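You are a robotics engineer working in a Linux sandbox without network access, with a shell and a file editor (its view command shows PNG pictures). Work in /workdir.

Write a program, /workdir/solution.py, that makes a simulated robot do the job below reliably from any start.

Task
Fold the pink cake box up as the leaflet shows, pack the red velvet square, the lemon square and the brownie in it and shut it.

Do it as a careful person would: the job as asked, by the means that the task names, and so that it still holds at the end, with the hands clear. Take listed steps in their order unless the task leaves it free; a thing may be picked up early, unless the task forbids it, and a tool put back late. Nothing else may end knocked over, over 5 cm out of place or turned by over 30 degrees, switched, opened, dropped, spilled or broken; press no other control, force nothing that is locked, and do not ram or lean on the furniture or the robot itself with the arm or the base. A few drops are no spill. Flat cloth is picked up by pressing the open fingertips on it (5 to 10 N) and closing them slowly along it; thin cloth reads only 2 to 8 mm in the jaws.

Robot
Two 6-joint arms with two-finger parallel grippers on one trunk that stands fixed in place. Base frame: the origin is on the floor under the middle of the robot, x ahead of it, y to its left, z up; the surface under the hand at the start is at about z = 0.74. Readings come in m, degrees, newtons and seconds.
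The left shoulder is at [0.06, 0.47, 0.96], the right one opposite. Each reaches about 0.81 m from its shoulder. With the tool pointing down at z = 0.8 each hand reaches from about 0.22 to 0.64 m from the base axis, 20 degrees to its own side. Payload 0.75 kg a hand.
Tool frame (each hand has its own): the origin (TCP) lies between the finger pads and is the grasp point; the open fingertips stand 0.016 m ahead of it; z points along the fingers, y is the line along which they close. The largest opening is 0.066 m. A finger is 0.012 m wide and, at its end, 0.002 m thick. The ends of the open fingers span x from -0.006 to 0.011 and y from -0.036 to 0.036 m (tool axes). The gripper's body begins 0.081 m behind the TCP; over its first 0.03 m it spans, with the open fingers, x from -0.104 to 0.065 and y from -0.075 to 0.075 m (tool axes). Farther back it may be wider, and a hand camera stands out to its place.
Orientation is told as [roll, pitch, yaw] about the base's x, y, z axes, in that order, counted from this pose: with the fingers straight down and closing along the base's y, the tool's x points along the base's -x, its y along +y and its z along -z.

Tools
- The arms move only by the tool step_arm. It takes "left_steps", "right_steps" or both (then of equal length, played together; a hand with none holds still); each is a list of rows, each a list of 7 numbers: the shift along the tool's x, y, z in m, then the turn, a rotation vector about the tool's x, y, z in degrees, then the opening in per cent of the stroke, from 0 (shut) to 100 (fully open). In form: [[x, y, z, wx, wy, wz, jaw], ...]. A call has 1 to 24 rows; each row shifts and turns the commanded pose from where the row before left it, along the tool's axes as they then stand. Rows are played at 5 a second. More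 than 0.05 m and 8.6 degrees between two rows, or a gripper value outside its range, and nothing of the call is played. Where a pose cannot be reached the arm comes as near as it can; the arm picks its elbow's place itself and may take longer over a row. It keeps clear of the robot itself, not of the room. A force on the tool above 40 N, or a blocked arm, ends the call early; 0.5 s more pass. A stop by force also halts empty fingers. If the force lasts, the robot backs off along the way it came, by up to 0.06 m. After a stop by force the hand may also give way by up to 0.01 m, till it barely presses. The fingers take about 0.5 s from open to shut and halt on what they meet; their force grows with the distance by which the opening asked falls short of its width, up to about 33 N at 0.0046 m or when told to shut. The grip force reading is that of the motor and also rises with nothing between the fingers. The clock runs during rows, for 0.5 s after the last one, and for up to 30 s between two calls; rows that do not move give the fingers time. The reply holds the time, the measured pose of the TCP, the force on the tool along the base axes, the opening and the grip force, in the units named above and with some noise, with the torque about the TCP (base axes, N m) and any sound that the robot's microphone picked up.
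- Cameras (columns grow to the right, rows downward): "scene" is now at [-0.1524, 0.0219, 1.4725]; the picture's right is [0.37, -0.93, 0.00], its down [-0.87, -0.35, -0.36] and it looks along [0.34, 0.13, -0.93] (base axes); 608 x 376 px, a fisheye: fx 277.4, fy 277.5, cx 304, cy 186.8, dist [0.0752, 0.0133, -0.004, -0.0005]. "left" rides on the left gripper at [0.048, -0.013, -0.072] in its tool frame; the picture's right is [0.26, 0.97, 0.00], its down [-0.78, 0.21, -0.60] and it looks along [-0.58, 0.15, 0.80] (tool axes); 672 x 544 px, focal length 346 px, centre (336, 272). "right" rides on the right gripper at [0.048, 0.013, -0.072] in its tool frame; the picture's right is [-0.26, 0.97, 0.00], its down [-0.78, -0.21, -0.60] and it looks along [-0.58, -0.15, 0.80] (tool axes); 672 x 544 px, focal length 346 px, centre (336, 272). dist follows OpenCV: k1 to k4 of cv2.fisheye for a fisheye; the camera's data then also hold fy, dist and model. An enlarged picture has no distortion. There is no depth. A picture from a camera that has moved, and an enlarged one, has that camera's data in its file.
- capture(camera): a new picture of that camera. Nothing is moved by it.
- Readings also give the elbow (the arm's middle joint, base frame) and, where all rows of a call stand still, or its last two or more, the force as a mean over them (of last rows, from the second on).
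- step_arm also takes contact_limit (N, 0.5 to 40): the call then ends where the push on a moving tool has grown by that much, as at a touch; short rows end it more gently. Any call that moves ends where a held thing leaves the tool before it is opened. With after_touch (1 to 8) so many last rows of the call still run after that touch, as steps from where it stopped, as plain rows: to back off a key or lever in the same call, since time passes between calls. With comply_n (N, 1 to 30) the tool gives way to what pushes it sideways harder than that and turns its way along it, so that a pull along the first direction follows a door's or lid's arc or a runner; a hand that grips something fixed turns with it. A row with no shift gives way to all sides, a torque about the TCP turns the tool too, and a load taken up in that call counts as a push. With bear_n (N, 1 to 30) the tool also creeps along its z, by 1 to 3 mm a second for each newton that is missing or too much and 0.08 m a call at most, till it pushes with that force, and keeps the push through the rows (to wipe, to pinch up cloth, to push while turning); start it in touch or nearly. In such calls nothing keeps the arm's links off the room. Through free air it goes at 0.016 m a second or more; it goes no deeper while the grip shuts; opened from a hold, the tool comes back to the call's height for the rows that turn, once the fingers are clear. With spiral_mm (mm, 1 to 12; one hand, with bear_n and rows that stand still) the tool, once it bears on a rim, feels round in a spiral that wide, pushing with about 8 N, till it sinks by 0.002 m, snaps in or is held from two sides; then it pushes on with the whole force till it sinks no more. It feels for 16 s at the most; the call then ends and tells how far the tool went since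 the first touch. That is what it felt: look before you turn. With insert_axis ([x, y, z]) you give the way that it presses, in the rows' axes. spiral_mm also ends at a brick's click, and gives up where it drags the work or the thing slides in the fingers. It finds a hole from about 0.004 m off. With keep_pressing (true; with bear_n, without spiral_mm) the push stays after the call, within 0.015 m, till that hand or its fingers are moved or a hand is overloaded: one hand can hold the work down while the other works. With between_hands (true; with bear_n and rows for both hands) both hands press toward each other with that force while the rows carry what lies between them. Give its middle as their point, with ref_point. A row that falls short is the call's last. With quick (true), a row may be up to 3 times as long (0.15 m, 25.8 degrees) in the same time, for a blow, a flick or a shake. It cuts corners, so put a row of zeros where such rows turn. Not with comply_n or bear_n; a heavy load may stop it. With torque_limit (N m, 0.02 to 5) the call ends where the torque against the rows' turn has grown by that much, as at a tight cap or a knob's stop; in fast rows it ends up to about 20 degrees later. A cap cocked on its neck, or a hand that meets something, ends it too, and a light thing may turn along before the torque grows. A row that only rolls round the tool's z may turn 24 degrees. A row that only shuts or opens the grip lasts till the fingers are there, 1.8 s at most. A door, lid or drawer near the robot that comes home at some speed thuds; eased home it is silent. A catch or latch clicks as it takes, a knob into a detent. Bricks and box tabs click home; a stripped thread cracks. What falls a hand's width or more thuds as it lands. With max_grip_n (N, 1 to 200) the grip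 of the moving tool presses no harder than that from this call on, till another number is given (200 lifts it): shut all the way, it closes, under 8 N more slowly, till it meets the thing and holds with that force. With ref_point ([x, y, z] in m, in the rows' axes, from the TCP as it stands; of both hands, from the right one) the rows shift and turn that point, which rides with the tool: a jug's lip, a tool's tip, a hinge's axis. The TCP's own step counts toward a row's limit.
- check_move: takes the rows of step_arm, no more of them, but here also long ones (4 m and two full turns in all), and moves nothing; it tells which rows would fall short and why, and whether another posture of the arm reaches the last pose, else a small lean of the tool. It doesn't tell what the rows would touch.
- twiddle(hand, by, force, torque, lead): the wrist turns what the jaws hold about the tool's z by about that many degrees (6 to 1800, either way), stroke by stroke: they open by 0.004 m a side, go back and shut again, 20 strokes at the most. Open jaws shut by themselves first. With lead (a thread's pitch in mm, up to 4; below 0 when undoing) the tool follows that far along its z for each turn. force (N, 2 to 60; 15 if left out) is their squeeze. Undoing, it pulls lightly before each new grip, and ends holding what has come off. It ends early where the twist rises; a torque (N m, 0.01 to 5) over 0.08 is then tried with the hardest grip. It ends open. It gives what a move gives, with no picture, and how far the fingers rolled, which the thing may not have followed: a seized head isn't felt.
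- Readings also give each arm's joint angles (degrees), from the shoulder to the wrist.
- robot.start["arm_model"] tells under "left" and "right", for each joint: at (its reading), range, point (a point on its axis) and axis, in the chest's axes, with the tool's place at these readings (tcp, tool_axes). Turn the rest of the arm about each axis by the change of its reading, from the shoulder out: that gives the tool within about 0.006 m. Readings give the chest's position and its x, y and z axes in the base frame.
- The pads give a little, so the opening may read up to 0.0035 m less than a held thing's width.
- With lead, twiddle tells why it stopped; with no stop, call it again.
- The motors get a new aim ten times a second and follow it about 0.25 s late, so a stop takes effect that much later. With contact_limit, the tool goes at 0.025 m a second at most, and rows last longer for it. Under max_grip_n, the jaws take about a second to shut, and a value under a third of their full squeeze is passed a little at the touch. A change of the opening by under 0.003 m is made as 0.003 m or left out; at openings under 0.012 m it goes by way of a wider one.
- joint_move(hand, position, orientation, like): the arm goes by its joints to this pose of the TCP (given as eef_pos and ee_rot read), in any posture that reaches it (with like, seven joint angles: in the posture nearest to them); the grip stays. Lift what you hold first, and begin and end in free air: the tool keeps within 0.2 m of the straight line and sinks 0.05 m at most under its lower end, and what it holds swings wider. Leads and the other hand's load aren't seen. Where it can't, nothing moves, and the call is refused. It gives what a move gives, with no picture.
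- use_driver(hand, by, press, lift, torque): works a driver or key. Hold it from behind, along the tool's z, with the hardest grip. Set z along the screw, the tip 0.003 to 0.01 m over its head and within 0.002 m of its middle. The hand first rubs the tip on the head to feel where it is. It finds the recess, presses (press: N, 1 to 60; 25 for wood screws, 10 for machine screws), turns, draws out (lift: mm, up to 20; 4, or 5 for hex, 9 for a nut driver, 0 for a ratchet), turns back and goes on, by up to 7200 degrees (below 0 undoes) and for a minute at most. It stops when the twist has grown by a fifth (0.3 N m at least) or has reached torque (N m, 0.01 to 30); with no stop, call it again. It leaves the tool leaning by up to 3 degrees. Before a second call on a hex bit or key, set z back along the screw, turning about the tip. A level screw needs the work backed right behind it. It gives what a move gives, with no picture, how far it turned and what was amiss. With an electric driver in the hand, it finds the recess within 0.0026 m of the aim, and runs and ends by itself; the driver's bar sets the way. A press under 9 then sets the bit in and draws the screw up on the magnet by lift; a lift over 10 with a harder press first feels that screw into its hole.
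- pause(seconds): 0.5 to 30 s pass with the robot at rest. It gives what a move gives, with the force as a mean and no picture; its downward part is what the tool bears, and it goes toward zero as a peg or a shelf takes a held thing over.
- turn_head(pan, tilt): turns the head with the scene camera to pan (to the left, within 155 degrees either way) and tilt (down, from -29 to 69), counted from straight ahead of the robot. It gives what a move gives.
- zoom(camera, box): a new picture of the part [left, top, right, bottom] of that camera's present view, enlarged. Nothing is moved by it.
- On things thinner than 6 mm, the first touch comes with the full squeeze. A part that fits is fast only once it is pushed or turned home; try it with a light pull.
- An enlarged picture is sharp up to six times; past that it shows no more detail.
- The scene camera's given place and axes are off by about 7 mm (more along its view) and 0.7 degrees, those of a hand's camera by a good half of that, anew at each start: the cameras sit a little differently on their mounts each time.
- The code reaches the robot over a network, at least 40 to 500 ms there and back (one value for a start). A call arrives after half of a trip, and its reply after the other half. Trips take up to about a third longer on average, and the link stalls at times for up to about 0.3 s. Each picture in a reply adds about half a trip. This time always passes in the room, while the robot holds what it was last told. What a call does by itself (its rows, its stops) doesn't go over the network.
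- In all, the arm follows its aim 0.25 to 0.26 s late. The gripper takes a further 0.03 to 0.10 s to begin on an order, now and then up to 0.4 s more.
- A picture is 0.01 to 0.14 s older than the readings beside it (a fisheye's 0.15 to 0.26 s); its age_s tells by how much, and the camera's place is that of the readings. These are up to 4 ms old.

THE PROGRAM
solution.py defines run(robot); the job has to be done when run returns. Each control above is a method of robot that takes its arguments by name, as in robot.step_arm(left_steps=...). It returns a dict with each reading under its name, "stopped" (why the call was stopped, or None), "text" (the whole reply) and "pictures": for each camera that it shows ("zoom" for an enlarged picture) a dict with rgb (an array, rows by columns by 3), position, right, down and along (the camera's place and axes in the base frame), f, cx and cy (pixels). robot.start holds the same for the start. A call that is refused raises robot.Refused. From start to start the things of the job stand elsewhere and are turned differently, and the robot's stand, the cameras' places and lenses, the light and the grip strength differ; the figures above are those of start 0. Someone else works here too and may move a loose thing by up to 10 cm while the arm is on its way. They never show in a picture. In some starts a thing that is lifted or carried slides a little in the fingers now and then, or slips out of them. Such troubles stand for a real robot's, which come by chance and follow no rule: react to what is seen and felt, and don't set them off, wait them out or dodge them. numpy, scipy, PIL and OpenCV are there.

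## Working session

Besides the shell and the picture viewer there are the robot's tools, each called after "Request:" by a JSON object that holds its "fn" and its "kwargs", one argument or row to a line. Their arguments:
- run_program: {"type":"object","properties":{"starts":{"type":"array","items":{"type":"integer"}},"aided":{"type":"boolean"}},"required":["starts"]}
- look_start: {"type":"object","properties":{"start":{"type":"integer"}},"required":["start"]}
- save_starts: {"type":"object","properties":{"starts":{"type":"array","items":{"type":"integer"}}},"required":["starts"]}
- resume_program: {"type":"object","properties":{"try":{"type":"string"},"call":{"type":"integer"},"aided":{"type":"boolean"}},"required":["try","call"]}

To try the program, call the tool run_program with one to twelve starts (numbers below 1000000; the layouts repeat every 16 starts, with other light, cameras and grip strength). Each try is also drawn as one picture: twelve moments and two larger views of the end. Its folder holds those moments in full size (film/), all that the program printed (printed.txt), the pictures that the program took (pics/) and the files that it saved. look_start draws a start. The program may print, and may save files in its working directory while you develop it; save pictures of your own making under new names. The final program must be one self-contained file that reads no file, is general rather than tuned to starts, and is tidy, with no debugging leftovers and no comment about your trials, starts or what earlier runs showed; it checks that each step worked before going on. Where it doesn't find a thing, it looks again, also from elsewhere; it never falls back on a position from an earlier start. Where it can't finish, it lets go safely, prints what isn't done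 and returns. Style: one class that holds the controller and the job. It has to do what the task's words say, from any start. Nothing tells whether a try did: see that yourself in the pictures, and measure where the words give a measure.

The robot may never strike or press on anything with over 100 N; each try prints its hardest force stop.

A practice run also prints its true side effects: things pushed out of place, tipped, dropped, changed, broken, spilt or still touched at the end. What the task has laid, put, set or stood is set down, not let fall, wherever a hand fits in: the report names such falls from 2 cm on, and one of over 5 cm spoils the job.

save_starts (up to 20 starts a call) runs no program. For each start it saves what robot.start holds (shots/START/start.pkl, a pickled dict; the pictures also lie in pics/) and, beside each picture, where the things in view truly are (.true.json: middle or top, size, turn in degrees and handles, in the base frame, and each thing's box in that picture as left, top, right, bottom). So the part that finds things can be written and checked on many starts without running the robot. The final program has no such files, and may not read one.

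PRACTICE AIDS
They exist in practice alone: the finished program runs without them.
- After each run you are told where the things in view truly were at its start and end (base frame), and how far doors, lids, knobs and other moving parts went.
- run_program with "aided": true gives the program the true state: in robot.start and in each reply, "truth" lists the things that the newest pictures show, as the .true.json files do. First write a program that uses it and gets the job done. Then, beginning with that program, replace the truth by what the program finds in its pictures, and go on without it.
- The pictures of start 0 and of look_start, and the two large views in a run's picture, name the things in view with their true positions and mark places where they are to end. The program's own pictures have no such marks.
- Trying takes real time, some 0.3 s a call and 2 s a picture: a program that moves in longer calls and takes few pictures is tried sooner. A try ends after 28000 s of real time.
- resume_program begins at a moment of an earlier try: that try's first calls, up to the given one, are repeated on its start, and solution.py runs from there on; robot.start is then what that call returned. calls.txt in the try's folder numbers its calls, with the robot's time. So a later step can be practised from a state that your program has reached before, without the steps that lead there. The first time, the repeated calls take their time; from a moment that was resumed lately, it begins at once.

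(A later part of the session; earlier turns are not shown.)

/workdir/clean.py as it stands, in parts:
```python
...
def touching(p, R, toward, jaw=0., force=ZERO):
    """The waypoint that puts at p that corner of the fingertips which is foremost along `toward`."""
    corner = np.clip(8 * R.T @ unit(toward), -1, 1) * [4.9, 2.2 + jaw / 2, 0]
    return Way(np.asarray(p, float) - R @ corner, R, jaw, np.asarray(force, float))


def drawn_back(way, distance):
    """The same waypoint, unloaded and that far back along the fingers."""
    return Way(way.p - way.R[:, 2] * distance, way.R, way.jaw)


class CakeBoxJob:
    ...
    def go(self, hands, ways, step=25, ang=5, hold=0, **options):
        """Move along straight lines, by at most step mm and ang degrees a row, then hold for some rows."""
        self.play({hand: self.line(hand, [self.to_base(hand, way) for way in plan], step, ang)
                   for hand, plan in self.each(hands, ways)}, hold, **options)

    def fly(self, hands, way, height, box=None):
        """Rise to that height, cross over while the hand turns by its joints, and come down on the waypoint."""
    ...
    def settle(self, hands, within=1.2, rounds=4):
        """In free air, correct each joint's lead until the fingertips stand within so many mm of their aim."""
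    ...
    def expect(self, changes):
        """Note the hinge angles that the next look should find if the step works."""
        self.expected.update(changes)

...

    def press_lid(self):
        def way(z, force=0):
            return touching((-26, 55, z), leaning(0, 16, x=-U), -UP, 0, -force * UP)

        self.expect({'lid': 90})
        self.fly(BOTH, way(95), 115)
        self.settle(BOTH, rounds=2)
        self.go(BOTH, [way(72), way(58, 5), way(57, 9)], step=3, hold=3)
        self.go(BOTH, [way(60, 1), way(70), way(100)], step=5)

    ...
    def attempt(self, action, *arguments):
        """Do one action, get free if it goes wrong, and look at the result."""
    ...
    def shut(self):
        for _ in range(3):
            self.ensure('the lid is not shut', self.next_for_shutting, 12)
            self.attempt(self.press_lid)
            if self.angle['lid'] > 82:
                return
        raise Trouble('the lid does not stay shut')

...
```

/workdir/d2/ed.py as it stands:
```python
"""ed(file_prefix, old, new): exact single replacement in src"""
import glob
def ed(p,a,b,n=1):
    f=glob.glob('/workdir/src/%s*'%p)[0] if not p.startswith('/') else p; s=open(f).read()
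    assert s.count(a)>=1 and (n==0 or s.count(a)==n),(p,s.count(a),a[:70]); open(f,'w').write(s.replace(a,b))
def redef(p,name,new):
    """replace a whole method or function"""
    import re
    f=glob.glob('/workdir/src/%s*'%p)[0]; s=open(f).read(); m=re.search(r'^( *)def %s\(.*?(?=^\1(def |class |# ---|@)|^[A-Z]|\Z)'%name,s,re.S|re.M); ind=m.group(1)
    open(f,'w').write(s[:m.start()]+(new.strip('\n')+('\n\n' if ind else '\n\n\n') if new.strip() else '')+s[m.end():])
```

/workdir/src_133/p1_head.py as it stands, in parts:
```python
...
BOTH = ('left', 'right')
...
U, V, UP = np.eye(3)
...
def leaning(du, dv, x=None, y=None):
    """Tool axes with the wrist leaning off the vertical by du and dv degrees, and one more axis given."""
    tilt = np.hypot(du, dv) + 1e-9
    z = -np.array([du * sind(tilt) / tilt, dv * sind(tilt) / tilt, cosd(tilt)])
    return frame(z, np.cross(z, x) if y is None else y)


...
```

```bash
cd /workdir && cp -r src src_144 && python3 - <<'E'
exec(open('d2/ed.py').read())
ed('p4','''    def press_lid(self):
''','''    def press_walls(self):
        """Press the tops of both side walls level."""
        def way(z, force=0):
            return touching((-4, 101.5, z), leaning(0, 25, y=U), -UP, 40, -force * UP)

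        self.expect({'lid': 90})
        self.fly(BOTH, drawn_back(way(62), 15), 100)
        self.settle(BOTH)
        self.go(BOTH, [way(62), way(61, 16)], step=4, hold=3)
        self.go(BOTH, [way(62), way(90)], step=6)

    def press_lid(self):
''')
ed('p6','''            self.attempt(self.press_lid)
            if self.angle['lid'] > 82:
''','''            if self.angle['lid'] > LID_SHUT:
                self.attempt(self.press_walls)
            self.attempt(self.press_lid)
            if self.angle['lid'] > LID_SHUT:
''')
E
cat src/p1_head.py
```

```text
"""Fold a roll-end cake box from its flat blank, pack three cake squares in it and shut it.

Frames. The base frame is in metres. The box frame is in millimetres: its origin is under the
middle of the box's floor, u points toward the lid, v to the left and z up. Hand motions are
written for the left hand in the box frame and are mirrored in v for the right hand.
A hinge angle is 0 when flat and 90 when its panel stands as in the finished box.
"""
import re
from collections import namedtuple
from types import SimpleNamespace

import cv2
import numpy as np
from scipy.spatial.transform import Rotation

BOTH = ('left', 'right')
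SIDE = {'left': 1, 'right': -1}
OTHER = {'left': 'right', 'right': 'left'}
U, V, UP = np.eye(3)
ZERO = np.zeros(3)

TABLE = 0.74                            # m
CARD = 2.8                              # mm, thickness of the board
WORK_PLACE = np.array([0.37, 0., 0.])   # x, y (m) and heading (rad) at which the box is folded
EAR_IN = 42                             # degrees; from there on the side wall pushes an ear home
LOCKED_SIDE = {'front ear': 89, 'back ear': 89, 'outer': 90, 'top': 84, 'inner': 96}

STROKE = 66.                            # mm, widest opening of the jaws
TIP = np.array([0.0022, 0., 0.016])     # middle of the fingertips' ends, from the TCP
POINT_DOWN = np.diag([-1., 1., -1.])    # tool axes at roll = pitch = yaw = 0
JOINTS = [0, 1, 3, 4, 5, 6]             # those of the seven readings that move
STIFFNESS = np.array([70., 200., 260., 12., 40., 10.])              # N m / rad
FRICTION = np.radians([0.14, 0.9, 0.37, 0.14, 0.2, 0.15])           # lag of each joint
SAG = np.radians([0, 2.66, 1.45, 4.5, 2.6, 0])                      # for a metre of the weight's lever
# Spread of an arm's unknowns: joint offsets, tip offset, base offset, bending under its weight.
ARM_SPREAD = np.r_[np.radians([1, 1, 1, 2, 2, 3]), [0.003] * 3, [0.001] * 3, np.radians([1, 2, 5, 5])]

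# Boxes that hold the open gripper: lowest and highest corner, from the fingertips (mm, tool axes).
GRIPPER = np.array([[(-12, -44, -22), (10, 44, 0)], [(-30, -62, -97), (27, 62, -35)],
                    [(-38, -75, -123), (22, 75, -97)], [(22, -24, -115), (66, 24, -92)],
                    [(-122, -22, -162), (-40, 22, -113)]])
PLATFORM_EDGE = np.array([(.18, y, .83) for y in np.arange(-.6, .6, .01)])

# Where the hands' cameras view the flat blank from: u, v, z (mm), roll, pitch and spin (degrees).
SURVEY = [(-30, 130, 120, -10, 10, 0), (-30, 140, 80, -15, 20, -55), (0, 130, 100, -35, 15, -30),
          (20, 120, 90, -45, 0, 0), (-30, 110, 90, -40, -10, 30), (-50, 120, 110, -20, 0, 60),
          (-60, 120, 70, -10, 10, 20), (-60, 120, 100, -30, -15, -40)]

# A waypoint: middle of the fingertips (mm), tool axes, opening (mm), force (N) and moment (N m).
Way = namedtuple('Way', 'p R jaw force moment', defaults=(0., ZERO, ZERO))
Panel = namedtuple('Panel', 'parent pivot axis shape')
Camera = namedtuple('Camera', 'p R f centre')

# A cake square: its height (mm), its top's colour as a multiple of the table's, how far the tints
# of that colour may be off, and its slot in the box (left, right or middle).
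Cake = namedtuple('Cake', 'height colour spread slot')
CAKES = {'lemon square': Cake(28, (1.57, 1.3, .29), (.4, .15, .45), 1),
         'brownie': Cake(25, (.51, .31, .21), (.45, .17, .22), -1),
         'red velvet square': Cake(30, (1.6, 1.47, 1.27), (.27, .08, .07), 0)}
CAKE_HALF = 23.                         # mm, half a square's side


class Trouble(Exception):
    """A step can't go on as planned."""


def sind(a):
    return np.sin(np.radians(a))


def cosd(a):
    return np.cos(np.radians(a))


def unit(v):
    return np.asarray(v, float) / np.linalg.norm(v)


def expm(w):
    return cv2.Rodrigues(np.asarray(w, float))[0]


def logm(R):
    return Rotation.from_matrix(R).as_rotvec()


def turn(axis, degrees):
    return expm(np.asarray(axis) * np.radians(degrees))


def nearest_rotation(M):
    u, _, vt = np.linalg.svd(M)
    return u @ vt


def from_rpy(angles):
    return Rotation.from_euler('xyz', angles, degrees=True).as_matrix() @ POINT_DOWN


def to_rpy(R):
    return Rotation.from_matrix(R @ POINT_DOWN).as_euler('xyz', degrees=True)


def frame(z, y):
    """Tool axes with the fingers along z, closing as nearly as may be along y."""
    z = unit(z)
    y = unit(y - z * np.dot(y, z))
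    return np.column_stack([np.cross(y, z), y, z])


def leaning(du, dv, x=None, y=None):
    """Tool axes with the wrist leaning off the vertical by du and dv degrees, and one more axis given."""
    tilt = np.hypot(du, dv) + 1e-9
    z = -np.array([du * sind(tilt) / tilt, dv * sind(tilt) / tilt, cosd(tilt)])
    return frame(z, np.cross(z, x) if y is None else y)


def pinhole(picture):
    axes = nearest_rotation(np.column_stack([picture['right'], picture['down'], picture['along']]))
    return Camera(np.array(picture['position']), axes, picture['f'], np.array([picture['cx'], picture['cy']]))


def rays(cam, uv):
    return np.dstack([(uv - cam.centre) / cam.f, np.ones(uv.shape[:2])]) @ cam.R.T


def project(cam, X):
    """Pixels of the points X in a pinhole camera."""
    Y = (X - cam.p) @ cam.R
    return cam.centre + cam.f * Y[..., :2] / np.maximum(Y[..., 2:], 1e-3)


def sample(image, uv):
    uv = (uv - .5).astype('f4')
    return cv2.remap(image, uv[..., 0], uv[..., 1], cv2.INTER_LINEAR, borderMode=cv2.BORDER_REPLICATE)


def blur(image, sigma):
    return cv2.GaussianBlur(np.asarray(image, 'f4'), (0, 0), sigma)


def disc(size):
    return cv2.getStructuringElement(cv2.MORPH_ELLIPSE, (size, size))


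def arc(u, v, radius, angles):
    return [(u + radius * cosd(a), v + radius * sind(a)) for a in angles]


def blank_panels():
    """The panels of the flat blank, each after the one it hangs on."""
    def whole(half):
        return half + [(u, -v) for u, v in half[::-1] if v]

    panels = {
        'base': (None, (0, 0), V, whole([(-44, 108), (44, 108)])),
        'front': ('base', (-44, 0), V, whole(arc(-102, 0, 11, range(0, 91, 30)) + [(-102, 105), (-44, 105)])),
        'back': ('base', (44, 0), -V, whole([(44, 105), (102, 105)])),
        'lid': ('back', (102, 0), -V, whole([(102, 97.2), (186.2, 97.2)])),
        'flap': ('lid', (186.2, 0), -V, whole([(186.2, 92)] + arc(216.3, 70.5, 21.5, range(90, -1, -18))))}
    ear = [(47.2, 105), (47.2, 140.5), (50.8, 144), (84.3, 144), (99.3, 119), (99.3, 105)]
    wing = [(104.6, 97.2), (105.7, 106), (109.3, 115), (122.3, 131), (141, 145), (162.8, 145), (178.8, 97.2)]
    for side, g in SIDE.items():
        for name, parent, shape in [
                ('front ear', 'front', [(-u, v) for u, v in ear[::-1]]),
                ('back ear', 'back', ear),
                ('wing', 'lid', wing),
                ('outer', 'base', [(-45.3, 108), (-45.3, 166), (45.3, 166), (45.3, 108)]),
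                ('top', side + ' outer', [(-41.6, 166), (-41.6, 173), (41.6, 173), (41.6, 166)]),
                ('inner', side + ' top', [(-41.6, 173), (-38.6, 227.6), (38.6, 227.6), (41.6, 173)])]:
            panels[f'{side} {name}'] = (parent, (0, g * shape[0][1]), g * U, [(u, g * v) for u, v in shape][::g])
    return {name: Panel(parent, np.array([*pivot, CARD / 2]), axis, np.array(shape, float))
            for name, (parent, pivot, axis, shape) in panels.items()}


PANELS = blank_panels()
HINGES = list(PANELS)[1:]


def panel_poses(angles):
    """For each panel the rotation and shift that take it from the flat blank to the box frame."""
    poses = {'base': (np.eye(3), ZERO)}
    for name in HINGES:
        panel = PANELS[name]
        R, t = poses[panel.parent]
        Q = turn(panel.axis, angles.get(name, 0))
        poses[name] = (R @ Q, t + R @ (panel.pivot - Q @ panel.pivot))
    return poses


def side_point(outer, top, inner, r, gap=0.):
    """The point on the left inner wall's lower face that lies r mm from its crease, and the wall's normal."""
    R, t = panel_poses({'left outer': outer, 'left top': top, 'left inner': inner})['left inner']
    return R @ [0, 173 + r, -gap] + t, R[:, 2]


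def blank_map():
    """A map of the flat blank, two cells a millimetre, that holds each panel's number plus one."""
    cells = np.zeros((1000, 1000), 'u1')
    for k, panel in enumerate(PANELS.values()):
        cv2.fillPoly(cells, [np.int32((panel.shape[:, ::-1] * 2 + 499.5) * 16)], k + 1, shift=4)
    return cells


BLANK_MAP = blank_map()


def panel_at(P):
    cell = np.clip(P[..., :2] * 2 + 500, 0, 999).astype(int)
    return BLANK_MAP[cell[..., 0], cell[..., 1]].astype(int) - 1


def cut_edges():
    """Points along the blank's cut edges, with their outward normals, lengths and panels."""
    rows = []
    for k, panel in enumerate(PANELS.values()):
        for a, b in zip(panel.shape, np.roll(panel.shape, -1, 0)):
            length = np.linalg.norm(b - a)
            count = int(length / 4) + 1
            normal = np.array([a[1] - b[1], b[0] - a[0]]) / length
            for j in range(count):
                p = a + (b - a) * (j + .5) / count
                if panel_at(p + normal) < 0:
                    rows.append([*p, CARD / 2, *normal, 0, length / count, k])
    rows = np.array(rows)
    return SimpleNamespace(p=rows[:, :3], normal=rows[:, 3:6], length=rows[:, 6], panel=rows[:, 7].astype(int))


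CUTS = cut_edges()


def draw_card(cam, angles, shape):
    """The box at half the picture's size: 1 on its pink faces, 0 beside it and on its cut edges."""
    poses = panel_poses(angles).values()
    image = np.zeros(np.multiply(shape, 4), 'u1')
    for (R, t), panel in zip(poses, PANELS.values()):
        flat = panel.shape @ R.T[:2] + t
        uv = project(cam, np.vstack([flat, flat + CARD * R[:, 2]]))
        cv2.fillConvexPoly(image, cv2.convexHull(np.int32((uv * 2 - .5) * 16)), 255, shift=4)
    image = cv2.resize(image, shape[::-1], interpolation=cv2.INTER_AREA).astype('f4') / 255
    R, t = map(np.array, zip(*poses))
    X = np.einsum('nij,nj->ni', R[CUTS.panel], CUTS.p) + t[CUTS.panel]
    distance = np.linalg.norm(cam.p - X, axis=1)
    ray = (cam.p - X) / distance[:, None]
    facing = np.einsum('nij,nj,ni->n', R[CUTS.panel], CUTS.normal, ray)
    area = facing * CUTS.length * CARD * (cam.f / distance / 2) ** 2
    X, ray, area = X[area > 0], ray[area > 0], area[area > 0]
    start, way = (X - t[:, None]) @ R, ray @ R
    reach = (CARD / 2 - start[..., 2]) / (way[..., 2] + 1e-9)
    hidden = ((reach > 1) & (panel_at(start + reach[..., None] * way) == np.arange(len(R))[:, None])).any(0)
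    cell, part = np.divmod(np.clip(project(cam, X[~hidden]) / 2 - .5, 0, np.subtract(shape[::-1], 2)), 1)
    for corner in ((0, 0), (0, 1), (1, 0), (1, 1)):
        col, row = (cell.astype(int) + corner).T
        np.subtract.at(image, (row, col), area[~hidden] * np.abs(1 - part - corner).prod(1))
    return image


def halved(image):
    return cv2.resize(np.float32(image), (image.shape[1] // 2, image.shape[0] // 2), interpolation=cv2.INTER_AREA)


def pinkness(rgb):
    """At half size: how pink each pixel is, whatever its shade, and where no black arm is in the way."""
    smooth = blur(rgb, .8)
    r, g, b = smooth.transpose(2, 0, 1)
    excess = (r - g * np.percentile((r / (g + 1))[g > 50], 30)) * (b > .55 * g)
    level = np.percentile(excess, 95)
    around = np.maximum(cv2.dilate(excess, disc(5)), cv2.morphologyEx(excess, cv2.MORPH_CLOSE, disc(11)))
    pink = np.clip((excess / np.maximum(around, .45 * level) - .15) / .7, 0, 1)
    black = cv2.morphologyEx(np.uint8(smooth.max(2) < .42 * np.percentile(r, 60)), cv2.MORPH_OPEN, disc(11))
    return halved(pink), 1 - halved(cv2.dilate(black, disc(13)))


def table_grid(spacing, height=0.):
    """Points of the base frame, so many mm apart and above the table, over the part that the job uses."""
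    x, y = np.mgrid[160:700:spacing, -520:460:spacing]
    return np.dstack([x, y, np.full(x.shape, height)]) / 1000 + UP * TABLE


def tints(rgb):
    """Brightness and two colour ratios, on a log scale."""
    r, g, b = np.moveaxis(np.log(np.minimum(rgb, 255) + 12.), -1, 0)
    return np.stack([g, r - g, g - b], -1)


def likeness(rgb, colour, spread):
    return np.exp(-.5 * (((tints(rgb) - tints(colour)) / spread) ** 2).sum(-1)).astype('f4')


def in_picture(uv, image):
    return ((uv > 0) & (uv < image.shape[1::-1])).all(-1)


def table_colour(cam, rgb):
    """The colour of the table before the robot: of what isn't dark there, the less red part."""
    cells = table_grid(4)
    uv = project(cam, cells)
    pixels = sample(rgb, uv)[in_picture(uv, rgb) & (np.abs(cells - (.43, -.07, 0))[..., :2] < (.19, .35)).all(-1)]
    pixels = pixels[pixels[:, 1] > .6 * np.percentile(pixels[:, 1], 75)]
    ratio = pixels[:, 0] / pixels[:, 1]
    return np.median(pixels[ratio < 1.05 * np.percentile(ratio, 25)], 0)


def cake_outline(pose, z, half=CAKE_HALF):
    """Points of the base frame round a square, z mm above the table, for one pose or many."""
    pose = np.asarray(pose)[..., None]
    points = np.outer(1j ** np.arange(4), half + 1j * np.linspace(-16, 16, 5)).ravel() / 1000
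    points = pose[..., 0, :] + 1j * pose[..., 1, :] + np.exp(1j * pose[..., 2, :]) * points
    return np.stack(np.broadcast_arrays(points.real, points.imag, TABLE + z / 1000), -1)


def fit_cake(cake, cam, rgb, pose, floor):
    """The pose, near the given one, at which a cake's top and outline show clearly; else None."""
    top = floor + cake.height
    middle = sample(rgb, project(cam, cake_outline(pose * [1, 1, 0], top, 0)[None]))
    alike = likeness(rgb, np.median(middle[0], 0), cake.spread)
    for steps in ([.003, .003, .1], [.0006, .0006, .02]):
        poses = pose + np.mgrid[-8:9, -8:9, -8:9].reshape(3, -1).T * steps
        edge = cake_outline(poses, top)
        facing = ((cake_outline(poses, top, CAKE_HALF + 1) - edge) * (cam.p - edge)).sum(-1) > 0
        scores = []
        for margin in (1.5, 3.5, 6):
            inner = project(cam, cake_outline(poses, top, CAKE_HALF - margin))
            outer = project(cam, cake_outline(poses, top - facing * cake.height, CAKE_HALF + margin))
            scores.append((sample(alike, inner) - sample(alike, outer)).mean(1))
        best = np.sum(scores, 0).argmax()
        pose = poses[best]
    if scores[-1][best] > .62 and in_picture(outer[best], rgb).all():
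        return pose


def descend(model, view, x, prior, spread, steps, blurs):
    """Gauss-Newton, from coarse to fine, on the difference between model(x) and the view's pinkness."""
    for sigma in blurs:
        def residuals(x):
            return blur((model(x) - view.pink) * view.weight, sigma)[::2, ::2].ravel()

        r, h = residuals(x), steps * sigma / 1.5
        J = np.array([residuals(x + e * h) - r for e in np.eye(len(x))]).T / h
        used = np.abs(J).sum(1) > 1e-5
        J = J[used]
        for k in range(3):
            r = (residuals(x) if k else r)[used]
            weighted = J.T * (6 / sigma / (1 + (r / .4) ** 2))
            x = x - np.linalg.solve(weighted @ J + np.diag(spread ** -2.), weighted @ r + (x - prior) / spread ** 2)
    return x


def fit_edges(guess, X, along, out, contrast, reaches, spread):
    """Move a camera until the edge points X fall on the steps that contrast() finds across them."""
    def moved(x):
        return guess._replace(p=guess.p + x[:3], R=expm(x[3:]) @ guess.R)

    x, stay, index = np.zeros(6), np.diag(np.array(spread) ** -2.), np.arange(len(X))
    for reach in reaches:
        cam = moved(x)
        uv = project(cam, X)
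        normal = (project(cam, X + along * 1e-4) - uv)[:, ::-1] * [-1, 1]
        normal /= np.linalg.norm(normal, axis=1, keepdims=True) + 1e-12
        normal *= np.sign(((project(cam, X + out * 1e-3) - uv) * normal).sum(1, keepdims=True))
        offsets = np.arange(-reach - 1, reach + 1.1, .5)
        steps = contrast(uv[:, None] + normal[:, None] * offsets[:, None])
        offsets = offsets[2:-2]
        k = np.clip((steps * np.exp(-.5 * (offsets / reach) ** 2)).argmax(1), 1, len(offsets) - 2)
        before, peak, after = (steps[index, k + j] for j in (-1, 0, 1))
        shift = offsets[k] + np.clip(.25 * (before - after) / np.minimum(before - 2 * peak + after, -1e-3), -.5, .5)
        found = (peak > 15) & ((X - cam.p) @ cam.R[:, 2] > .03)
        J = np.column_stack([((project(moved(x + e * 1e-5), X) - uv) * normal).sum(1) / 1e-5 for e in np.eye(6)])
        dx, scale = np.zeros(6), max(reach / 5, .6)
        for _ in range(6):
            weighted = J.T * (found / (scale ** 2 + (shift - J @ dx) ** 2))
            dx = np.linalg.solve(weighted @ J + stay, weighted @ shift - stay @ x)
        x = x + dx
    return SimpleNamespace(cam=moved(x), found=found.sum(), matched=(found & (np.abs(shift - J @ dx) < 1.5)).sum(),
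                           covariance=2 * np.linalg.inv(weighted @ J + stay))
```

```bash
cd /workdir && cat src/p2_arm.py src/p3_eyes.py
```

```text
def touching(p, R, toward, jaw=0., force=ZERO):
    """The waypoint that puts at p that corner of the fingertips which is foremost along `toward`."""
    corner = np.clip(8 * R.T @ unit(toward), -1, 1) * [4.9, 2.2 + jaw / 2, 0]
    return Way(np.asarray(p, float) - R @ corner, R, jaw, np.asarray(force, float))


def drawn_back(way, distance):
    """The same waypoint, unloaded and that far back along the fingers."""
    return Way(way.p - way.R[:, 2] * distance, way.R, way.jaw)


class CakeBoxJob:
    """The controller of both arms, their eyes and the job itself."""

    def __init__(self, robot):
        self.robot = robot
        self.reply = robot.start
        self.clicked = dict.fromkeys(BOTH, False)
        self.pressed = dict.fromkeys(BOTH, 0)
        self.box = WORK_PLACE.copy()
        self.angle = dict.fromkeys(HINGES, 0.)
        self.expected = {}
        self.locked = set()
        self.settled = {'lid'}
        self.parked = set()
        self.cakes = {}
        self.carrying = False
        self.head = SimpleNamespace(fisheye=None, error=np.zeros(6), backdrop=None)
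        self.arm = {}
        chest = np.array(robot.start['chest position'])
        for hand in BOTH:
            model = robot.start['arm_model'][hand]
            arm = self.arm[hand] = SimpleNamespace(
                q0=np.radians(model['at'])[JOINTS], limits=np.radians(model['range'])[JOINTS],
                points=np.array(model['point'])[JOINTS] + chest,
                axes=np.array([unit(model['axis'][i]) for i in JOINTS]),
                tcp=np.array(model['tcp']) + chest, tool=nearest_rotation(np.array(model['tool_axes']).T),
                errors=np.zeros(len(ARM_SPREAD)), lead={1: FRICTION, -1: -FRICTION}, camera=None, jaw=STROKE)
            arm.limits[4, 0] = 0        # the wrist never flips over
            self.take_over(hand)

    # ------------------------------------------------------------------ kinematics

    def nominal(self, hand, q):
        """The TCP, the tool axes and the joints' points and axes as the robot itself reckons them."""
        arm = self.arm[hand]
        R, t = np.eye(3), ZERO
        points, axes = np.empty((2, 6, 3))
        for i in range(6):
            points[i], axes[i] = R @ arm.points[i] + t, R @ arm.axes[i]
            R = R @ expm(arm.axes[i] * (q[i] - arm.q0[i]))
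            t = points[i] - R @ arm.points[i]
        return R @ arm.tcp + t, R @ arm.tool, points, axes

    def levers(self, hand, q):
        """The lever that the arm's weight has about each joint."""
        p, R, points, axes = self.nominal(hand, q)
        reach = np.array([points[4]] * 3 + [p - .09 * R[:, 2]] * 3) - points
        return axes[:, 0] * reach[:, 1] - axes[:, 1] * reach[:, 0]

    def actual(self, hand, q, errors=None):
        """Like nominal, but for the fingertips and with the arm's measured errors."""
        e = self.arm[hand].errors if errors is None else errors
        p, R, points, axes = self.nominal(hand, q + e[:6] + np.r_[0, e[12:16], 0] * self.levers(hand, q))
        return p + R @ (e[6:9] + TIP) + e[9:12], R, points, axes

    def sag(self, hand, q):
        """How far each joint hangs off its command."""
        return -SAG * self.levers(hand, q)

    def inverse(self, hand, p, R, q):
        """The joints near q that put the fingertips at p, R, and the miss, in which a degree is half a mm."""
        low, high = self.arm[hand].limits.T
        for _ in range(40):
            t, Q, points, axes = self.actual(hand, q)
            miss = np.r_[p - t, .2 * logm(R @ Q.T)]
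            if np.linalg.norm(miss) < 3e-5:
                break
            J = np.vstack([np.cross(axes, t - points).T, .2 * axes.T])
            dq = np.linalg.solve(J.T @ J + 2e-5 * np.eye(6), J.T @ miss)
            q = np.clip(q + dq * min(1, .3 / np.abs(dq).max()), low + .04, high - .04)
        return q, np.linalg.norm(np.r_[miss[:3], miss[3:] / 7])

    def posture(self, hand, p, R):
        """The joints for a pose, with the forearm twisted least."""
        found = [self.inverse(hand, p, R, np.r_[np.radians([45, 10, 85, 0, 60]), roll]) for roll in (-2, 0, 2)]
        q, miss = min(found, key=lambda f: f[1] + 1e-4 * abs(f[0][3]))
        if miss > .003:
            raise Trouble('a pose is out of reach')
        return q

    def joints(self, hand):
        """The joint readings, sharpened by the finer reading of the tool's pose."""
        q = np.radians(self.reply[hand + '_joint angles'])[JOINTS]
        p, R, points, axes = self.nominal(hand, q)
        J = np.vstack([5 * np.cross(axes, p - points).T, axes.T])
        miss = np.r_[5 * (self.reply[hand + '_eef_pos'] - p), logm(from_rpy(self.reply[hand + '_ee_rot']) @ R.T)]
        return q + np.linalg.solve(J.T @ J + np.eye(6), J.T @ miss)

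    def box_frame(self, box=None):
        x, y, heading = self.box if box is None else box
        return np.array([x, y, TABLE]), expm(UP * heading)

    def to_base(self, hand, way, box=None):
        origin, axes = self.box_frame(box)
        mirror = np.diag([1., SIDE[hand], 1.])
        axes = axes @ mirror
        return Way(origin + axes @ way.p / 1000, axes @ way.R @ mirror, way.jaw,
                   axes @ way.force, axes @ way.moment * SIDE[hand])

    def to_box(self, hand, q):
        origin, axes = self.box_frame()
        mirror = np.diag([1., SIDE[hand], 1.])
        p, R = self.actual(hand, q)[:2]
        return Way(mirror @ axes.T @ (p - origin) * 1000, mirror @ axes.T @ R @ mirror, self.arm[hand].jaw)

    def aim(self, hand):
        """The waypoint at which the hand was last told to be, without its load."""
        return self.to_box(hand, self.arm[hand].q)

    def reached(self, hand):
        """The waypoint at which the hand really is."""
        return self.to_box(hand, self.joints(hand))

    def miss(self, hand):
        return np.linalg.norm(self.reached(hand).p - self.aim(hand).p)

    def opening(self, hand):
        return self.reply[hand + '_opening'] * 1000

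    # ------------------------------------------------------------------ motion

    def take_over(self, hand):
        """Start afresh from where the arm stands."""
        arm = self.arm[hand]
        arm.q = self.joints(hand)
        arm.command = self.nominal(hand, arm.q + (arm.lead[1] + arm.lead[-1]) / 2 - self.sag(hand, arm.q))[:2]
        arm.load, arm.sense = np.zeros((2, 6))

    def anchor(self, hand):
        """Make the robot's commanded pose the very one on record here."""
        arm = self.arm[hand]
        p, R = arm.command
        self.reply = self.robot.joint_move(hand=hand, position=p.tolist(), orientation=to_rpy(R).tolist(),
                                           like=np.degrees(np.insert(arm.q, 2, 0)).tolist())

    def start_afresh(self):
        for hand in BOTH:
            self.take_over(hand)
        for hand in BOTH:
            self.anchor(hand)

    def rows(self, hand, path):
        """Rows for step_arm that lead by the joints' sag, their friction and the wanted load."""
        arm = self.arm[hand]
        rows = []
        for q, jaw, load in path:
            arm.sense = np.where(np.abs(q - arm.q) > np.radians(.03), np.sign(q - arm.q), arm.sense)
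            arm.q, arm.jaw, arm.load = q, jaw, load
            tip, _, points, axes = self.actual(hand, q)
            push = (np.cross(axes, tip - points) @ load[:3] + axes @ load[3:]) / STIFFNESS
            lead = (arm.lead[1] * (1 + arm.sense) + arm.lead[-1] * (1 - arm.sense)) / 2
            p, R = self.nominal(hand, q + push + lead - self.sag(hand, q))[:2]
            at, C = arm.command
            shift, spin = C.T @ (p - at), logm(C.T @ R)
            share = 1 / max(1, np.linalg.norm(shift) / .0495, np.linalg.norm(spin) / .149)
            row = np.round(np.r_[shift * share, np.degrees(spin * share), np.clip(jaw / STROKE, 0, 1) * 100], 5)
            arm.command = (at + C @ row[:3], C @ expm(np.radians(row[3:6])))
            rows.append(row.tolist())
        return rows

    def play(self, paths, hold=0, **options):
        """Play joint paths together. A stop is Trouble, but after a lost grip on the card the paths go on."""
        count = max(map(len, paths.values())) + hold
        paths = {hand: path + path[-1:] * (count - len(path)) for hand, path in paths.items()}
        done = 0
        while done < count:
            rows = {hand + '_steps': self.rows(hand, path[done:done + 24]) for hand, path in paths.items()}
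            self.reply = self.robot.step_arm(**rows, **options)
            if 'click' in (self.reply.get('heard') or ''):
                self.clicked.update(dict.fromkeys(paths, True))
            why = self.reply['stopped']
            row = re.search(r'row (\d+)', why or '')
            done = min(done + (max(int(row[1]), 1) if row else 24), count)
            if why:
                for hand, path in paths.items():
                    self.arm[hand].jaw = path[done - 1][1]
                self.start_afresh()
                if self.carrying or 'left the tool' not in why:
                    raise Trouble('the arm was stopped: ' + why)

    def line(self, hand, goals, step, ang, start=None):
        """A joint path along straight lines through waypoints in the base frame."""
        arm = self.arm[hand]
        q, jaw, load = start or (arm.q, arm.jaw, arm.load)
        p, R = self.actual(hand, q)[:2]
        path = []
        for goal in goals:
            spin, end = logm(R.T @ goal.R), np.r_[goal.force, goal.moment]
            count = int(max(np.linalg.norm(goal.p - p) * 1000 / step, np.degrees(np.linalg.norm(spin)) / ang,
                            np.linalg.norm(goal.force - load[:3]) / 4) - .01) + 1
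            for k in np.arange(1, count + 1) / count:
                q, miss = self.inverse(hand, p + (goal.p - p) * k, R @ expm(spin * k), q)
                if miss > .003:
                    raise Trouble('a path is out of reach')
                path.append((q, jaw + (goal.jaw - jaw) * k, load + (end - load) * k))
            p, R, jaw, load = goal.p, goal.R, goal.jaw, end
        return path

    @staticmethod
    def each(hands, plan):
        """Pairs of a hand and its plan; the plan is the same for all, or a function of the hand."""
        return [(hand, plan(hand) if callable(plan) else plan) for hand in BOTH if hand in hands]

    def go(self, hands, ways, step=25, ang=5, hold=0, **options):
        """Move along straight lines, by at most step mm and ang degrees a row, then hold for some rows."""
        self.play({hand: self.line(hand, [self.to_base(hand, way) for way in plan], step, ang)
                   for hand, plan in self.each(hands, ways)}, hold, **options)

    def fly(self, hands, way, height, box=None):
        """Rise to that height, cross over while the hand turns by its joints, and come down on the waypoint."""
        paths = {}
        for hand, plan in self.each(hands, way):
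            arm = self.arm[hand]
            arm.lead = {1: FRICTION, -1: -FRICTION}
            goal = self.to_base(hand, plan, box)
            here, R = self.actual(hand, arm.q)[:2]
            start, end = (np.r_[p[:2], max(p[2], TABLE + height / 1000)] for p in (here, goal.p))
            path = self.line(hand, [Way(start, R, arm.jaw)], 40, 8)
            q0, q1 = path[-1][0], self.posture(hand, end, goal.R)
            turns = np.abs(q1 - q0)
            count = int(max(turns.max() / .11, turns[3:].sum() / .16, np.linalg.norm(end - start) / .035, 2)) + 1
            for k in np.arange(1, count + 1) / count:
                q = q0 + (q1 - q0) * k
                q = self.inverse(hand, start + (end - start) * k, self.actual(hand, q)[1], q)[0]
                path.append((q, goal.jaw, np.zeros(6)))
            paths[hand] = path + self.line(hand, [goal], 30, 8, path[-1])
        self.play(paths, 1)
        if max(map(self.miss, paths)) > 25:
            self.start_afresh()
            raise Trouble('a hand did not get to its place')

    def settle(self, hands, within=1.2, rounds=4):
        """In free air, correct each joint's lead until the fingertips stand within so many mm of their aim."""
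        for _ in range(rounds):
            paths = {}
            for hand, arm in self.each(hands, self.arm.get):
                if self.miss(hand) < within:
                    continue
                lag = arm.q - self.joints(hand)
                off = np.abs(lag) > np.radians([.04, .04, .06, .12, .12, .3])
                for sense in (1, -1):
                    arm.lead[sense] = arm.lead[sense] + .8 * np.clip(lag, -.01, .01) * (arm.sense == sense) * off
                arm.sense = np.where(off, np.sign(lag), arm.sense)
                paths[hand] = [(arm.q, arm.jaw, arm.load)]
            if not paths:
                return
            self.play(paths, 1)

    def set_jaws(self, hands, jaw, hold, **options):
        """Take the load off where the hands stand, and open or shut them."""
        self.go(hands, lambda hand: [self.aim(hand)._replace(jaw=jaw)], hold=hold, **options)

    def let_go(self, hands, jaw, distance):
        self.set_jaws(hands, jaw, 2)
        self.go(hands, lambda hand: [drawn_back(self.aim(hand), distance)])

    def rise(self, hands, height):
        self.go(hands, lambda hand: [self.aim(hand)._replace(p=self.aim(hand).p + UP * height)], step=10)

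    def rest(self, hands=BOTH):
        """Take the hands to the sides, out of the head camera's way."""
        self.fly(hands, lambda hand: Way(np.array([-40., 370, 160]), leaning(0, 5, x=-U), self.arm[hand].jaw),
                 100, WORK_PLACE)

    def get_clear(self):
        """Free the hands that are at work from whatever they hold or touch, and take them to rest."""
        for _ in range(4):
            hands = [hand for hand in BOTH if abs(self.aim(hand).p[1]) < 330 or self.aim(hand).p[2] < 100]
            try:
                if hands:
                    self.set_jaws(hands, 53 if len(self.locked) == 2 else STROKE, 6)
                    self.go(hands, lambda hand: [drawn_back(self.aim(hand), 50)], step=10)
                return self.rest()
            except (Trouble, self.robot.Refused) as trouble:
                print('On the way out:', trouble)
        raise Trouble('the hands are not free')

    # ------------------------------------------------------------------ hand cameras

    def hand_view(self, hand):
        picture = self.robot.capture(camera=hand)['pictures'][hand]
        return SimpleNamespace(hand=hand, q=self.joints(hand), rgb=picture['rgb'], given=pinhole(picture))

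    def hand_camera(self, view, errors=None):
        p, R = self.actual(view.hand, view.q, errors)[:2]
        offset, axes = self.arm[view.hand].camera
        return view.given._replace(p=p + R @ offset, R=R @ axes)

    def find_camera_mount(self, hand, views):
        """Place a hand's camera relative to the fingertips, by the open fingers' outlines in its pictures."""
        image = blur(np.median([view.rgb.max(2) for view in views], 0), .8)
        given = views[0].given
        guess = given._replace(p=np.array([.0483, -.0128 * SIDE[hand], -.0728]),
                               R=self.nominal(hand, views[0].q)[1].T @ given.R)
        X, along = [], []
        for g in (1, -1):
            for corner, slope in (([-.0027, g * .0333, .016], [-.351, g * .0955, -1]),
                                  ([.0071, g * .0355, .016], [.202, g * .4385, -1])):
                X += [np.add(corner, np.multiply(slope, d)) for d in np.linspace(.002, .04, 12)]
                along += [slope] * 12
            X += [[x, g * .0333, .016] for x in np.linspace(-.001, .005, 6)]
            along += [U] * 6
        X = np.array(X)
        inside = np.column_stack([np.full(len(X), .002), np.sign(X[:, 1]) * .0345, X[:, 2] - .004])

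        def contrast(uv):
            v = sample(image, uv)
            return (v[:, 4:] - v[:, :-4]) * (v[:, :-4] < 100)

        cam = fit_edges(guess, X, np.array(along), X - inside, contrast, (45, 30, 15, 8, 4, 3), [.004] * 6).cam
        self.arm[hand].camera = (cam.p - TIP, cam.R)

    def locate_camera(self, view):
        """Fit a hand camera's pose in the box frame (in metres) to the outline of the flat blank."""
        rgb = blur(view.rgb, .8)
        pink = rgb[..., 0] - rgb[..., 1]
        square = np.ones((9, 9), 'u1')
        dark = cv2.dilate(cv2.morphologyEx(np.uint8(rgb.max(2) < 75), cv2.MORPH_OPEN, square), square).astype('f4')
        clear = panel_at(CUTS.p + 6 * CUTS.normal) < 0
        X, out = (CUTS.p[clear] + UP * CARD / 2) / 1000, CUTS.normal[clear]

        def contrast(uv):
            v = sample(pink, uv)
            seen = (uv > 3).all(2) & (uv < np.subtract(pink.shape[::-1], 3)).all(2) & (sample(dark, uv) == 0)
            return (v[:, :-4] - v[:, 4:]) * seen[:, 2:-2]

        origin, axes = self.box_frame()
        cam = self.hand_camera(view)
        guess = cam._replace(p=axes.T @ (cam.p - origin), R=axes.T @ cam.R)
        return fit_edges(guess, X, np.cross(out, UP), out, contrast, (60, 50, 40, 30, 20, 14, 8, 5, 4, 4),
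                         [.02] * 3 + [.12] * 3)

    def survey(self):
        """Measure the arms' errors and the blank's pose from both hands' pictures of the flat blank."""
        views = []
        place = np.r_[np.clip(self.box[0], .34, .40), self.box[1], 0]
        for k, (u, v, z, roll, pitch, spin) in enumerate(SURVEY):
            way = Way(np.array([u, v, z], float), from_rpy([roll, pitch, 0]) @ turn(UP, spin), STROKE)
            if k == 0:
                self.fly(BOTH, way, 150, place)
            else:
                self.play({hand: self.line(hand, [self.to_base(hand, way, place)], 25, 5) for hand in BOTH}, 1)
            self.settle(BOTH)
            views += [self.hand_view(hand) for hand in BOTH]
        for hand in BOTH:
            self.find_camera_mount(hand, [view for view in views if view.hand == hand])
        fits = [(view, self.locate_camera(view)) for view in views]
        floor = np.diag([.0005] * 3 + [.002] * 3) ** 2
        fits = [(view, fit.cam, np.linalg.cholesky(np.linalg.inv(fit.covariance + floor)).T)
                for view, fit in fits if fit.matched > max(70, .85 * fit.found)]
        if min(sum(view.hand == hand for view, _, _ in fits) for hand in BOTH) < 5:
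            return False

        def residuals(x):
            errors = dict(zip(BOTH, x[3:].reshape(2, -1)))
            origin, axes = self.box_frame(x[:3])
            terms = [e / ARM_SPREAD for e in errors.values()]
            for view, seen, weight in fits:
                cam = self.hand_camera(view, errors[view.hand])
                terms.append(weight @ np.r_[axes.T @ (cam.p - origin) - seen.p, logm(axes.T @ cam.R @ seen.R.T)])
            return np.concatenate(terms)

        x = np.r_[self.box, np.zeros(2 * len(ARM_SPREAD))]
        for tolerance in (1000, 30, 6, 3, 2, 2):
            r = residuals(x)
            J = np.column_stack([(residuals(x + e * 1e-5) - r) / 1e-5 for e in np.eye(len(x))])
            weighted = J.T / np.hypot(1, r / tolerance)
            x = x - np.linalg.solve(weighted @ J, weighted @ r)
        if np.std(residuals(x)) > 2:
            return False
        self.box = x[:3]
        for hand, errors in zip(BOTH, x[3:].reshape(2, -1)):
            self.arm[hand].errors = errors
        return True

    # ------------------------------------------------------------------ head camera

    def head_view(self, point, half_width, half_height=None):
        """An enlarged picture around a point in the base frame; its size is in pixels of the plain view."""
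        eye = self.head.fisheye
        ray = pinhole(eye).R.T @ (point - eye['position'])
        K = np.array([[eye['f'], 0, eye['cx']], [0, eye['fy'], eye['cy']], [0, 0, 1]])
        centre = cv2.fisheye.distortPoints((ray[:2] / ray[2])[None, None], K, np.array(eye['dist']))[0, 0]
        half = np.array([half_width, half_height or half_width])
        box = np.r_[centre - half, centre + half].astype(int).tolist()
        picture = self.robot.zoom(camera='scene', box=box)['pictures']['zoom']
        return SimpleNamespace(rgb=picture['rgb'], given=pinhole(picture))

    def table_view(self):
        """The head camera's picture of the whole table, and its camera."""
        view = self.head_view(np.array([.42, 0, TABLE]), 150, 90)
        return self.head_camera(view), view.rgb

    def head_camera(self, view, error=None):
        """The view's camera, shifted and turned about the work place by its measured error."""
        error = self.head.error if error is None else error
        pivot = np.array([WORK_PLACE[0] + .05, 0, TABLE])
        Q = expm(error[3:])
        return view.given._replace(p=pivot + Q @ (view.given.p - pivot) + error[:3], R=Q @ view.given.R)

    def box_view(self):
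        """A picture of the box with its pinkness and how much each pixel counts."""
        origin, axes = self.box_frame()
        view = self.head_view(origin + axes @ [.04, 0, .02], 64 if len(self.locked) == 2 else 86)
        view.pink, view.weight = pinkness(view.rgb)
        edge = project(self.head_camera(view), PLATFORM_EDGE[[0, -1]] + .01 * U) / 2
        cv2.fillConvexPoly(view.weight, np.int32([*edge, *edge[::-1] + (0, 999)]), 0)
        view.glare = halved(np.clip((blur(view.rgb[..., 0], .8) - 200) / 25, 0, 1))
        if self.head.backdrop:
            earlier, masks = self.head.backdrop
            pixels = np.dstack(np.meshgrid(*(np.arange(1., n, 2) for n in view.rgb.shape[1::-1])))
            pink, bright = cv2.split(sample(masks, project(earlier, view.given.p + rays(view.given, pixels)) / 2))
            view.weight *= (1 - pink) * (1 - bright * view.glare * (1 - view.pink))
            view.pink = np.maximum(view.pink, view.glare * (1 - bright))
        return view

    def draw_box(self, cam, box, angles, shape):
        origin, axes = self.box_frame(box)
        return draw_card(cam._replace(p=axes.T @ (cam.p - origin) * 1000, R=axes.T @ cam.R), angles, shape)

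    def find_blank(self):
        """Find the flat blank anywhere on the table before the robot."""
        cam, rgb = self.table_view()
        cells = table_grid(4)
        pink = sample(pinkness(rgb)[0], project(cam, cells) / 2)
        pink = cv2.copyMakeBorder(pink, *[63] * 4, cv2.BORDER_CONSTANT, value=0)
        offsets = np.dstack(np.mgrid[-252:253:4, -252:253:4])
        best = (0,)
        for heading in range(-88, 90, 2):
            shape = np.float32(panel_at(offsets @ turn(UP, heading)[:2, :2]) >= 0)
            template = 1.5 * shape - .5 * cv2.dilate(shape, disc(13))
            _, score, _, (col, row) = cv2.minMaxLoc(cv2.matchTemplate(pink, template, cv2.TM_CCORR) / shape.sum())
            best = max(best, (score, *cells[row, col, :2], np.radians(heading)))
        if best[0] < .7:
            return False
        self.box = np.array(best[1:])
        return True

    def align_head_camera(self, view):
        """Correct the head camera so that it shows the flat blank where the hands' cameras found it."""
        def model(error):
            return self.draw_box(self.head_camera(view, error), self.box, {}, view.pink.shape)

        self.head.error = descend(model, view, np.zeros(6), np.zeros(6), np.array([.015] * 3 + [.012] * 3),
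                                  np.array([.001, .001, .003, .01, .01, .005]), (10, 8, 4, 4, 2, 1.2, 1.2))
        beside = cv2.dilate(model(self.head.error), disc(9)) < .1
        masks = np.float32(np.dstack([view.pink > .3, halved(view.rgb[..., 0]) > 175]) & beside[..., None])
        self.head.backdrop = (view.given, cv2.dilate(masks, disc(5)))

    def track(self, view):
        """Fit the box's pose and hinge angles to a picture; tell the share of the box that doesn't match."""
        cam = self.head_camera(view)
        prior = np.r_[self.box, [self.expected.get(n, self.angle[n]) for n in HINGES]]
        loose = {'back': 2, **dict.fromkeys(self.settled, .01), **dict.fromkeys(self.expected, 25)}
        spread = np.r_[.02, .02, .1, [loose.get(n, 6) for n in HINGES]]
        steps = np.r_[.001, .001, .008, [1 if n in ('back', 'lid') or 'outer' in n else 2 for n in HINGES]]

        def model(x):
            return self.draw_box(cam, x[:3], dict(zip(HINGES, x[3:])), view.pink.shape)

        def cost(x):
            wrong = np.minimum(blur((model(x) - view.pink) * view.weight, 1.5) ** 2, .3)
            return wrong.sum() + 2 * np.log1p(((x - prior) / spread) ** 2).sum()

        def scan(x, names):
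            for k, name in enumerate(HINGES, 3):
                if name in names:
                    x = min([x] + [np.r_[x[:k], a, x[k + 1:]] for a in range(0, 112, 3)], key=cost)
            return x

        stiff = np.r_[1, 1, 1, [.1 if n in ('back', 'lid') else .01 for n in HINGES]]
        x = descend(model, view, prior, prior, spread * stiff, steps, (10, 6, 3))
        doubtful = {'front', *self.expected} if len(self.locked) < 2 else self.expected
        x = descend(model, view, scan(x, doubtful), prior, spread / 4, steps, (4, 2))
        x = descend(model, view, scan(x, self.expected), prior, spread, steps, (2, 1.2, 1.2))
        drawn = model(x)
        wrong = np.abs(blur((drawn - view.pink) * view.weight, 1.5)) * (cv2.dilate(drawn, disc(11)) > .5) > .5
        return x, wrong.sum() / max(drawn.sum(), 1)

    def side_view(self):
        """The middle of a hand camera's picture from beside the box."""
        self.fly('left', Way(np.array([0., 180, 177]), leaning(0, 40, y=U), STROKE), 177)
        view = self.hand_view('left')
        self.rest('left')
        cam = self.hand_camera(view)
        zoom = 600 / cam.f
        shift = 280 - zoom * project(cam, self.box_frame()[0] + .05 * UP)
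        view.cam = cam._replace(f=zoom * cam.f, centre=zoom * cam.centre + shift)
        view.pink, view.weight = pinkness(cv2.warpAffine(view.rgb, np.c_[zoom * np.eye(2), shift], (560, 560)))
        return view

    def measure_lid(self, view):
        """Fit the lid and its flap to a view from the side; from the head, a lid ajar looks shut."""
        def model(x):
            angles = {**self.angle, 'front': 90, 'back': 90, 'lid': x[3], 'flap': x[4]}
            return self.draw_box(view.cam._replace(p=view.cam.p + x[:3]), self.box, angles, view.pink.shape)

        starts = [np.r_[ZERO, angles] for angles in ((90, 90), (70, 105), (50, 55), (50, 15), (25, 58), (0, 60))]
        fits = [descend(model, view, x, x, np.r_[[.003] * 3, 15, 25], np.r_[[.001] * 3, 1, 2], (6, 3, 1.5))
                for x in starts]
        x = min(fits, key=lambda x: np.abs((model(x) - view.pink) * view.weight).sum())
        self.angle.update(back=90, lid=x[3], flap=x[4])

    def view_with_cakes(self):
        """Like box_view, but the cakes in the picture are noted and don't count."""
        view = self.box_view()
        cam = self.head_camera(view)
        self.spot_cakes(cam, view.rgb)
        for name, pose in self.cakes.items():
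            corners = np.vstack([cake_outline(pose, z, CAKE_HALF + 5) for z in (0, CAKES[name].height + CARD)])
            cv2.fillConvexPoly(view.weight, cv2.convexHull(np.int32(project(cam, corners) / 2)), 0)
        return view

    def search_box(self, view, last):
        """The pose, within a hand's width of the last one, at which the box as it is folded matches best."""
        cam, angles = self.head_camera(view), {**self.angle, **self.expected}
        poses = last + np.mgrid[-6:7, -6:7, -3:4].reshape(3, -1).T * [.02, .02, .17]
        gain = (2 * view.pink - 1) * view.weight
        return max(poses, key=lambda pose: (self.draw_box(cam, pose, angles, gain.shape) * gain).sum())

    def look(self):
        """With the hands at rest, see where the box stands and how far each hinge is folded."""
        for hand in BOTH:
            if self.miss(hand) > 10:
                self.anchor(hand)
        view, last = self.view_with_cakes(), self.box
        x, misfit = self.track(view)
        # If that fits badly, the box may have been pushed away, with the step done or not.
        for outcome in (self.expected, {name: self.angle[name] for name in self.expected}):
            if misfit > .025:
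                self.expected = outcome
                self.box = self.search_box(view, last)
                x, misfit = min((x, misfit), self.track(self.view_with_cakes()), key=lambda fit: fit[1])
        if misfit > .15:
            raise Trouble('the box does not look as it should')
        lid_moved = 'lid' in self.expected
        self.box, self.angle, self.expected = x[:3], dict(zip(HINGES, x[3:])), {}
        if lid_moved:
            self.measure_lid(self.side_view())
```

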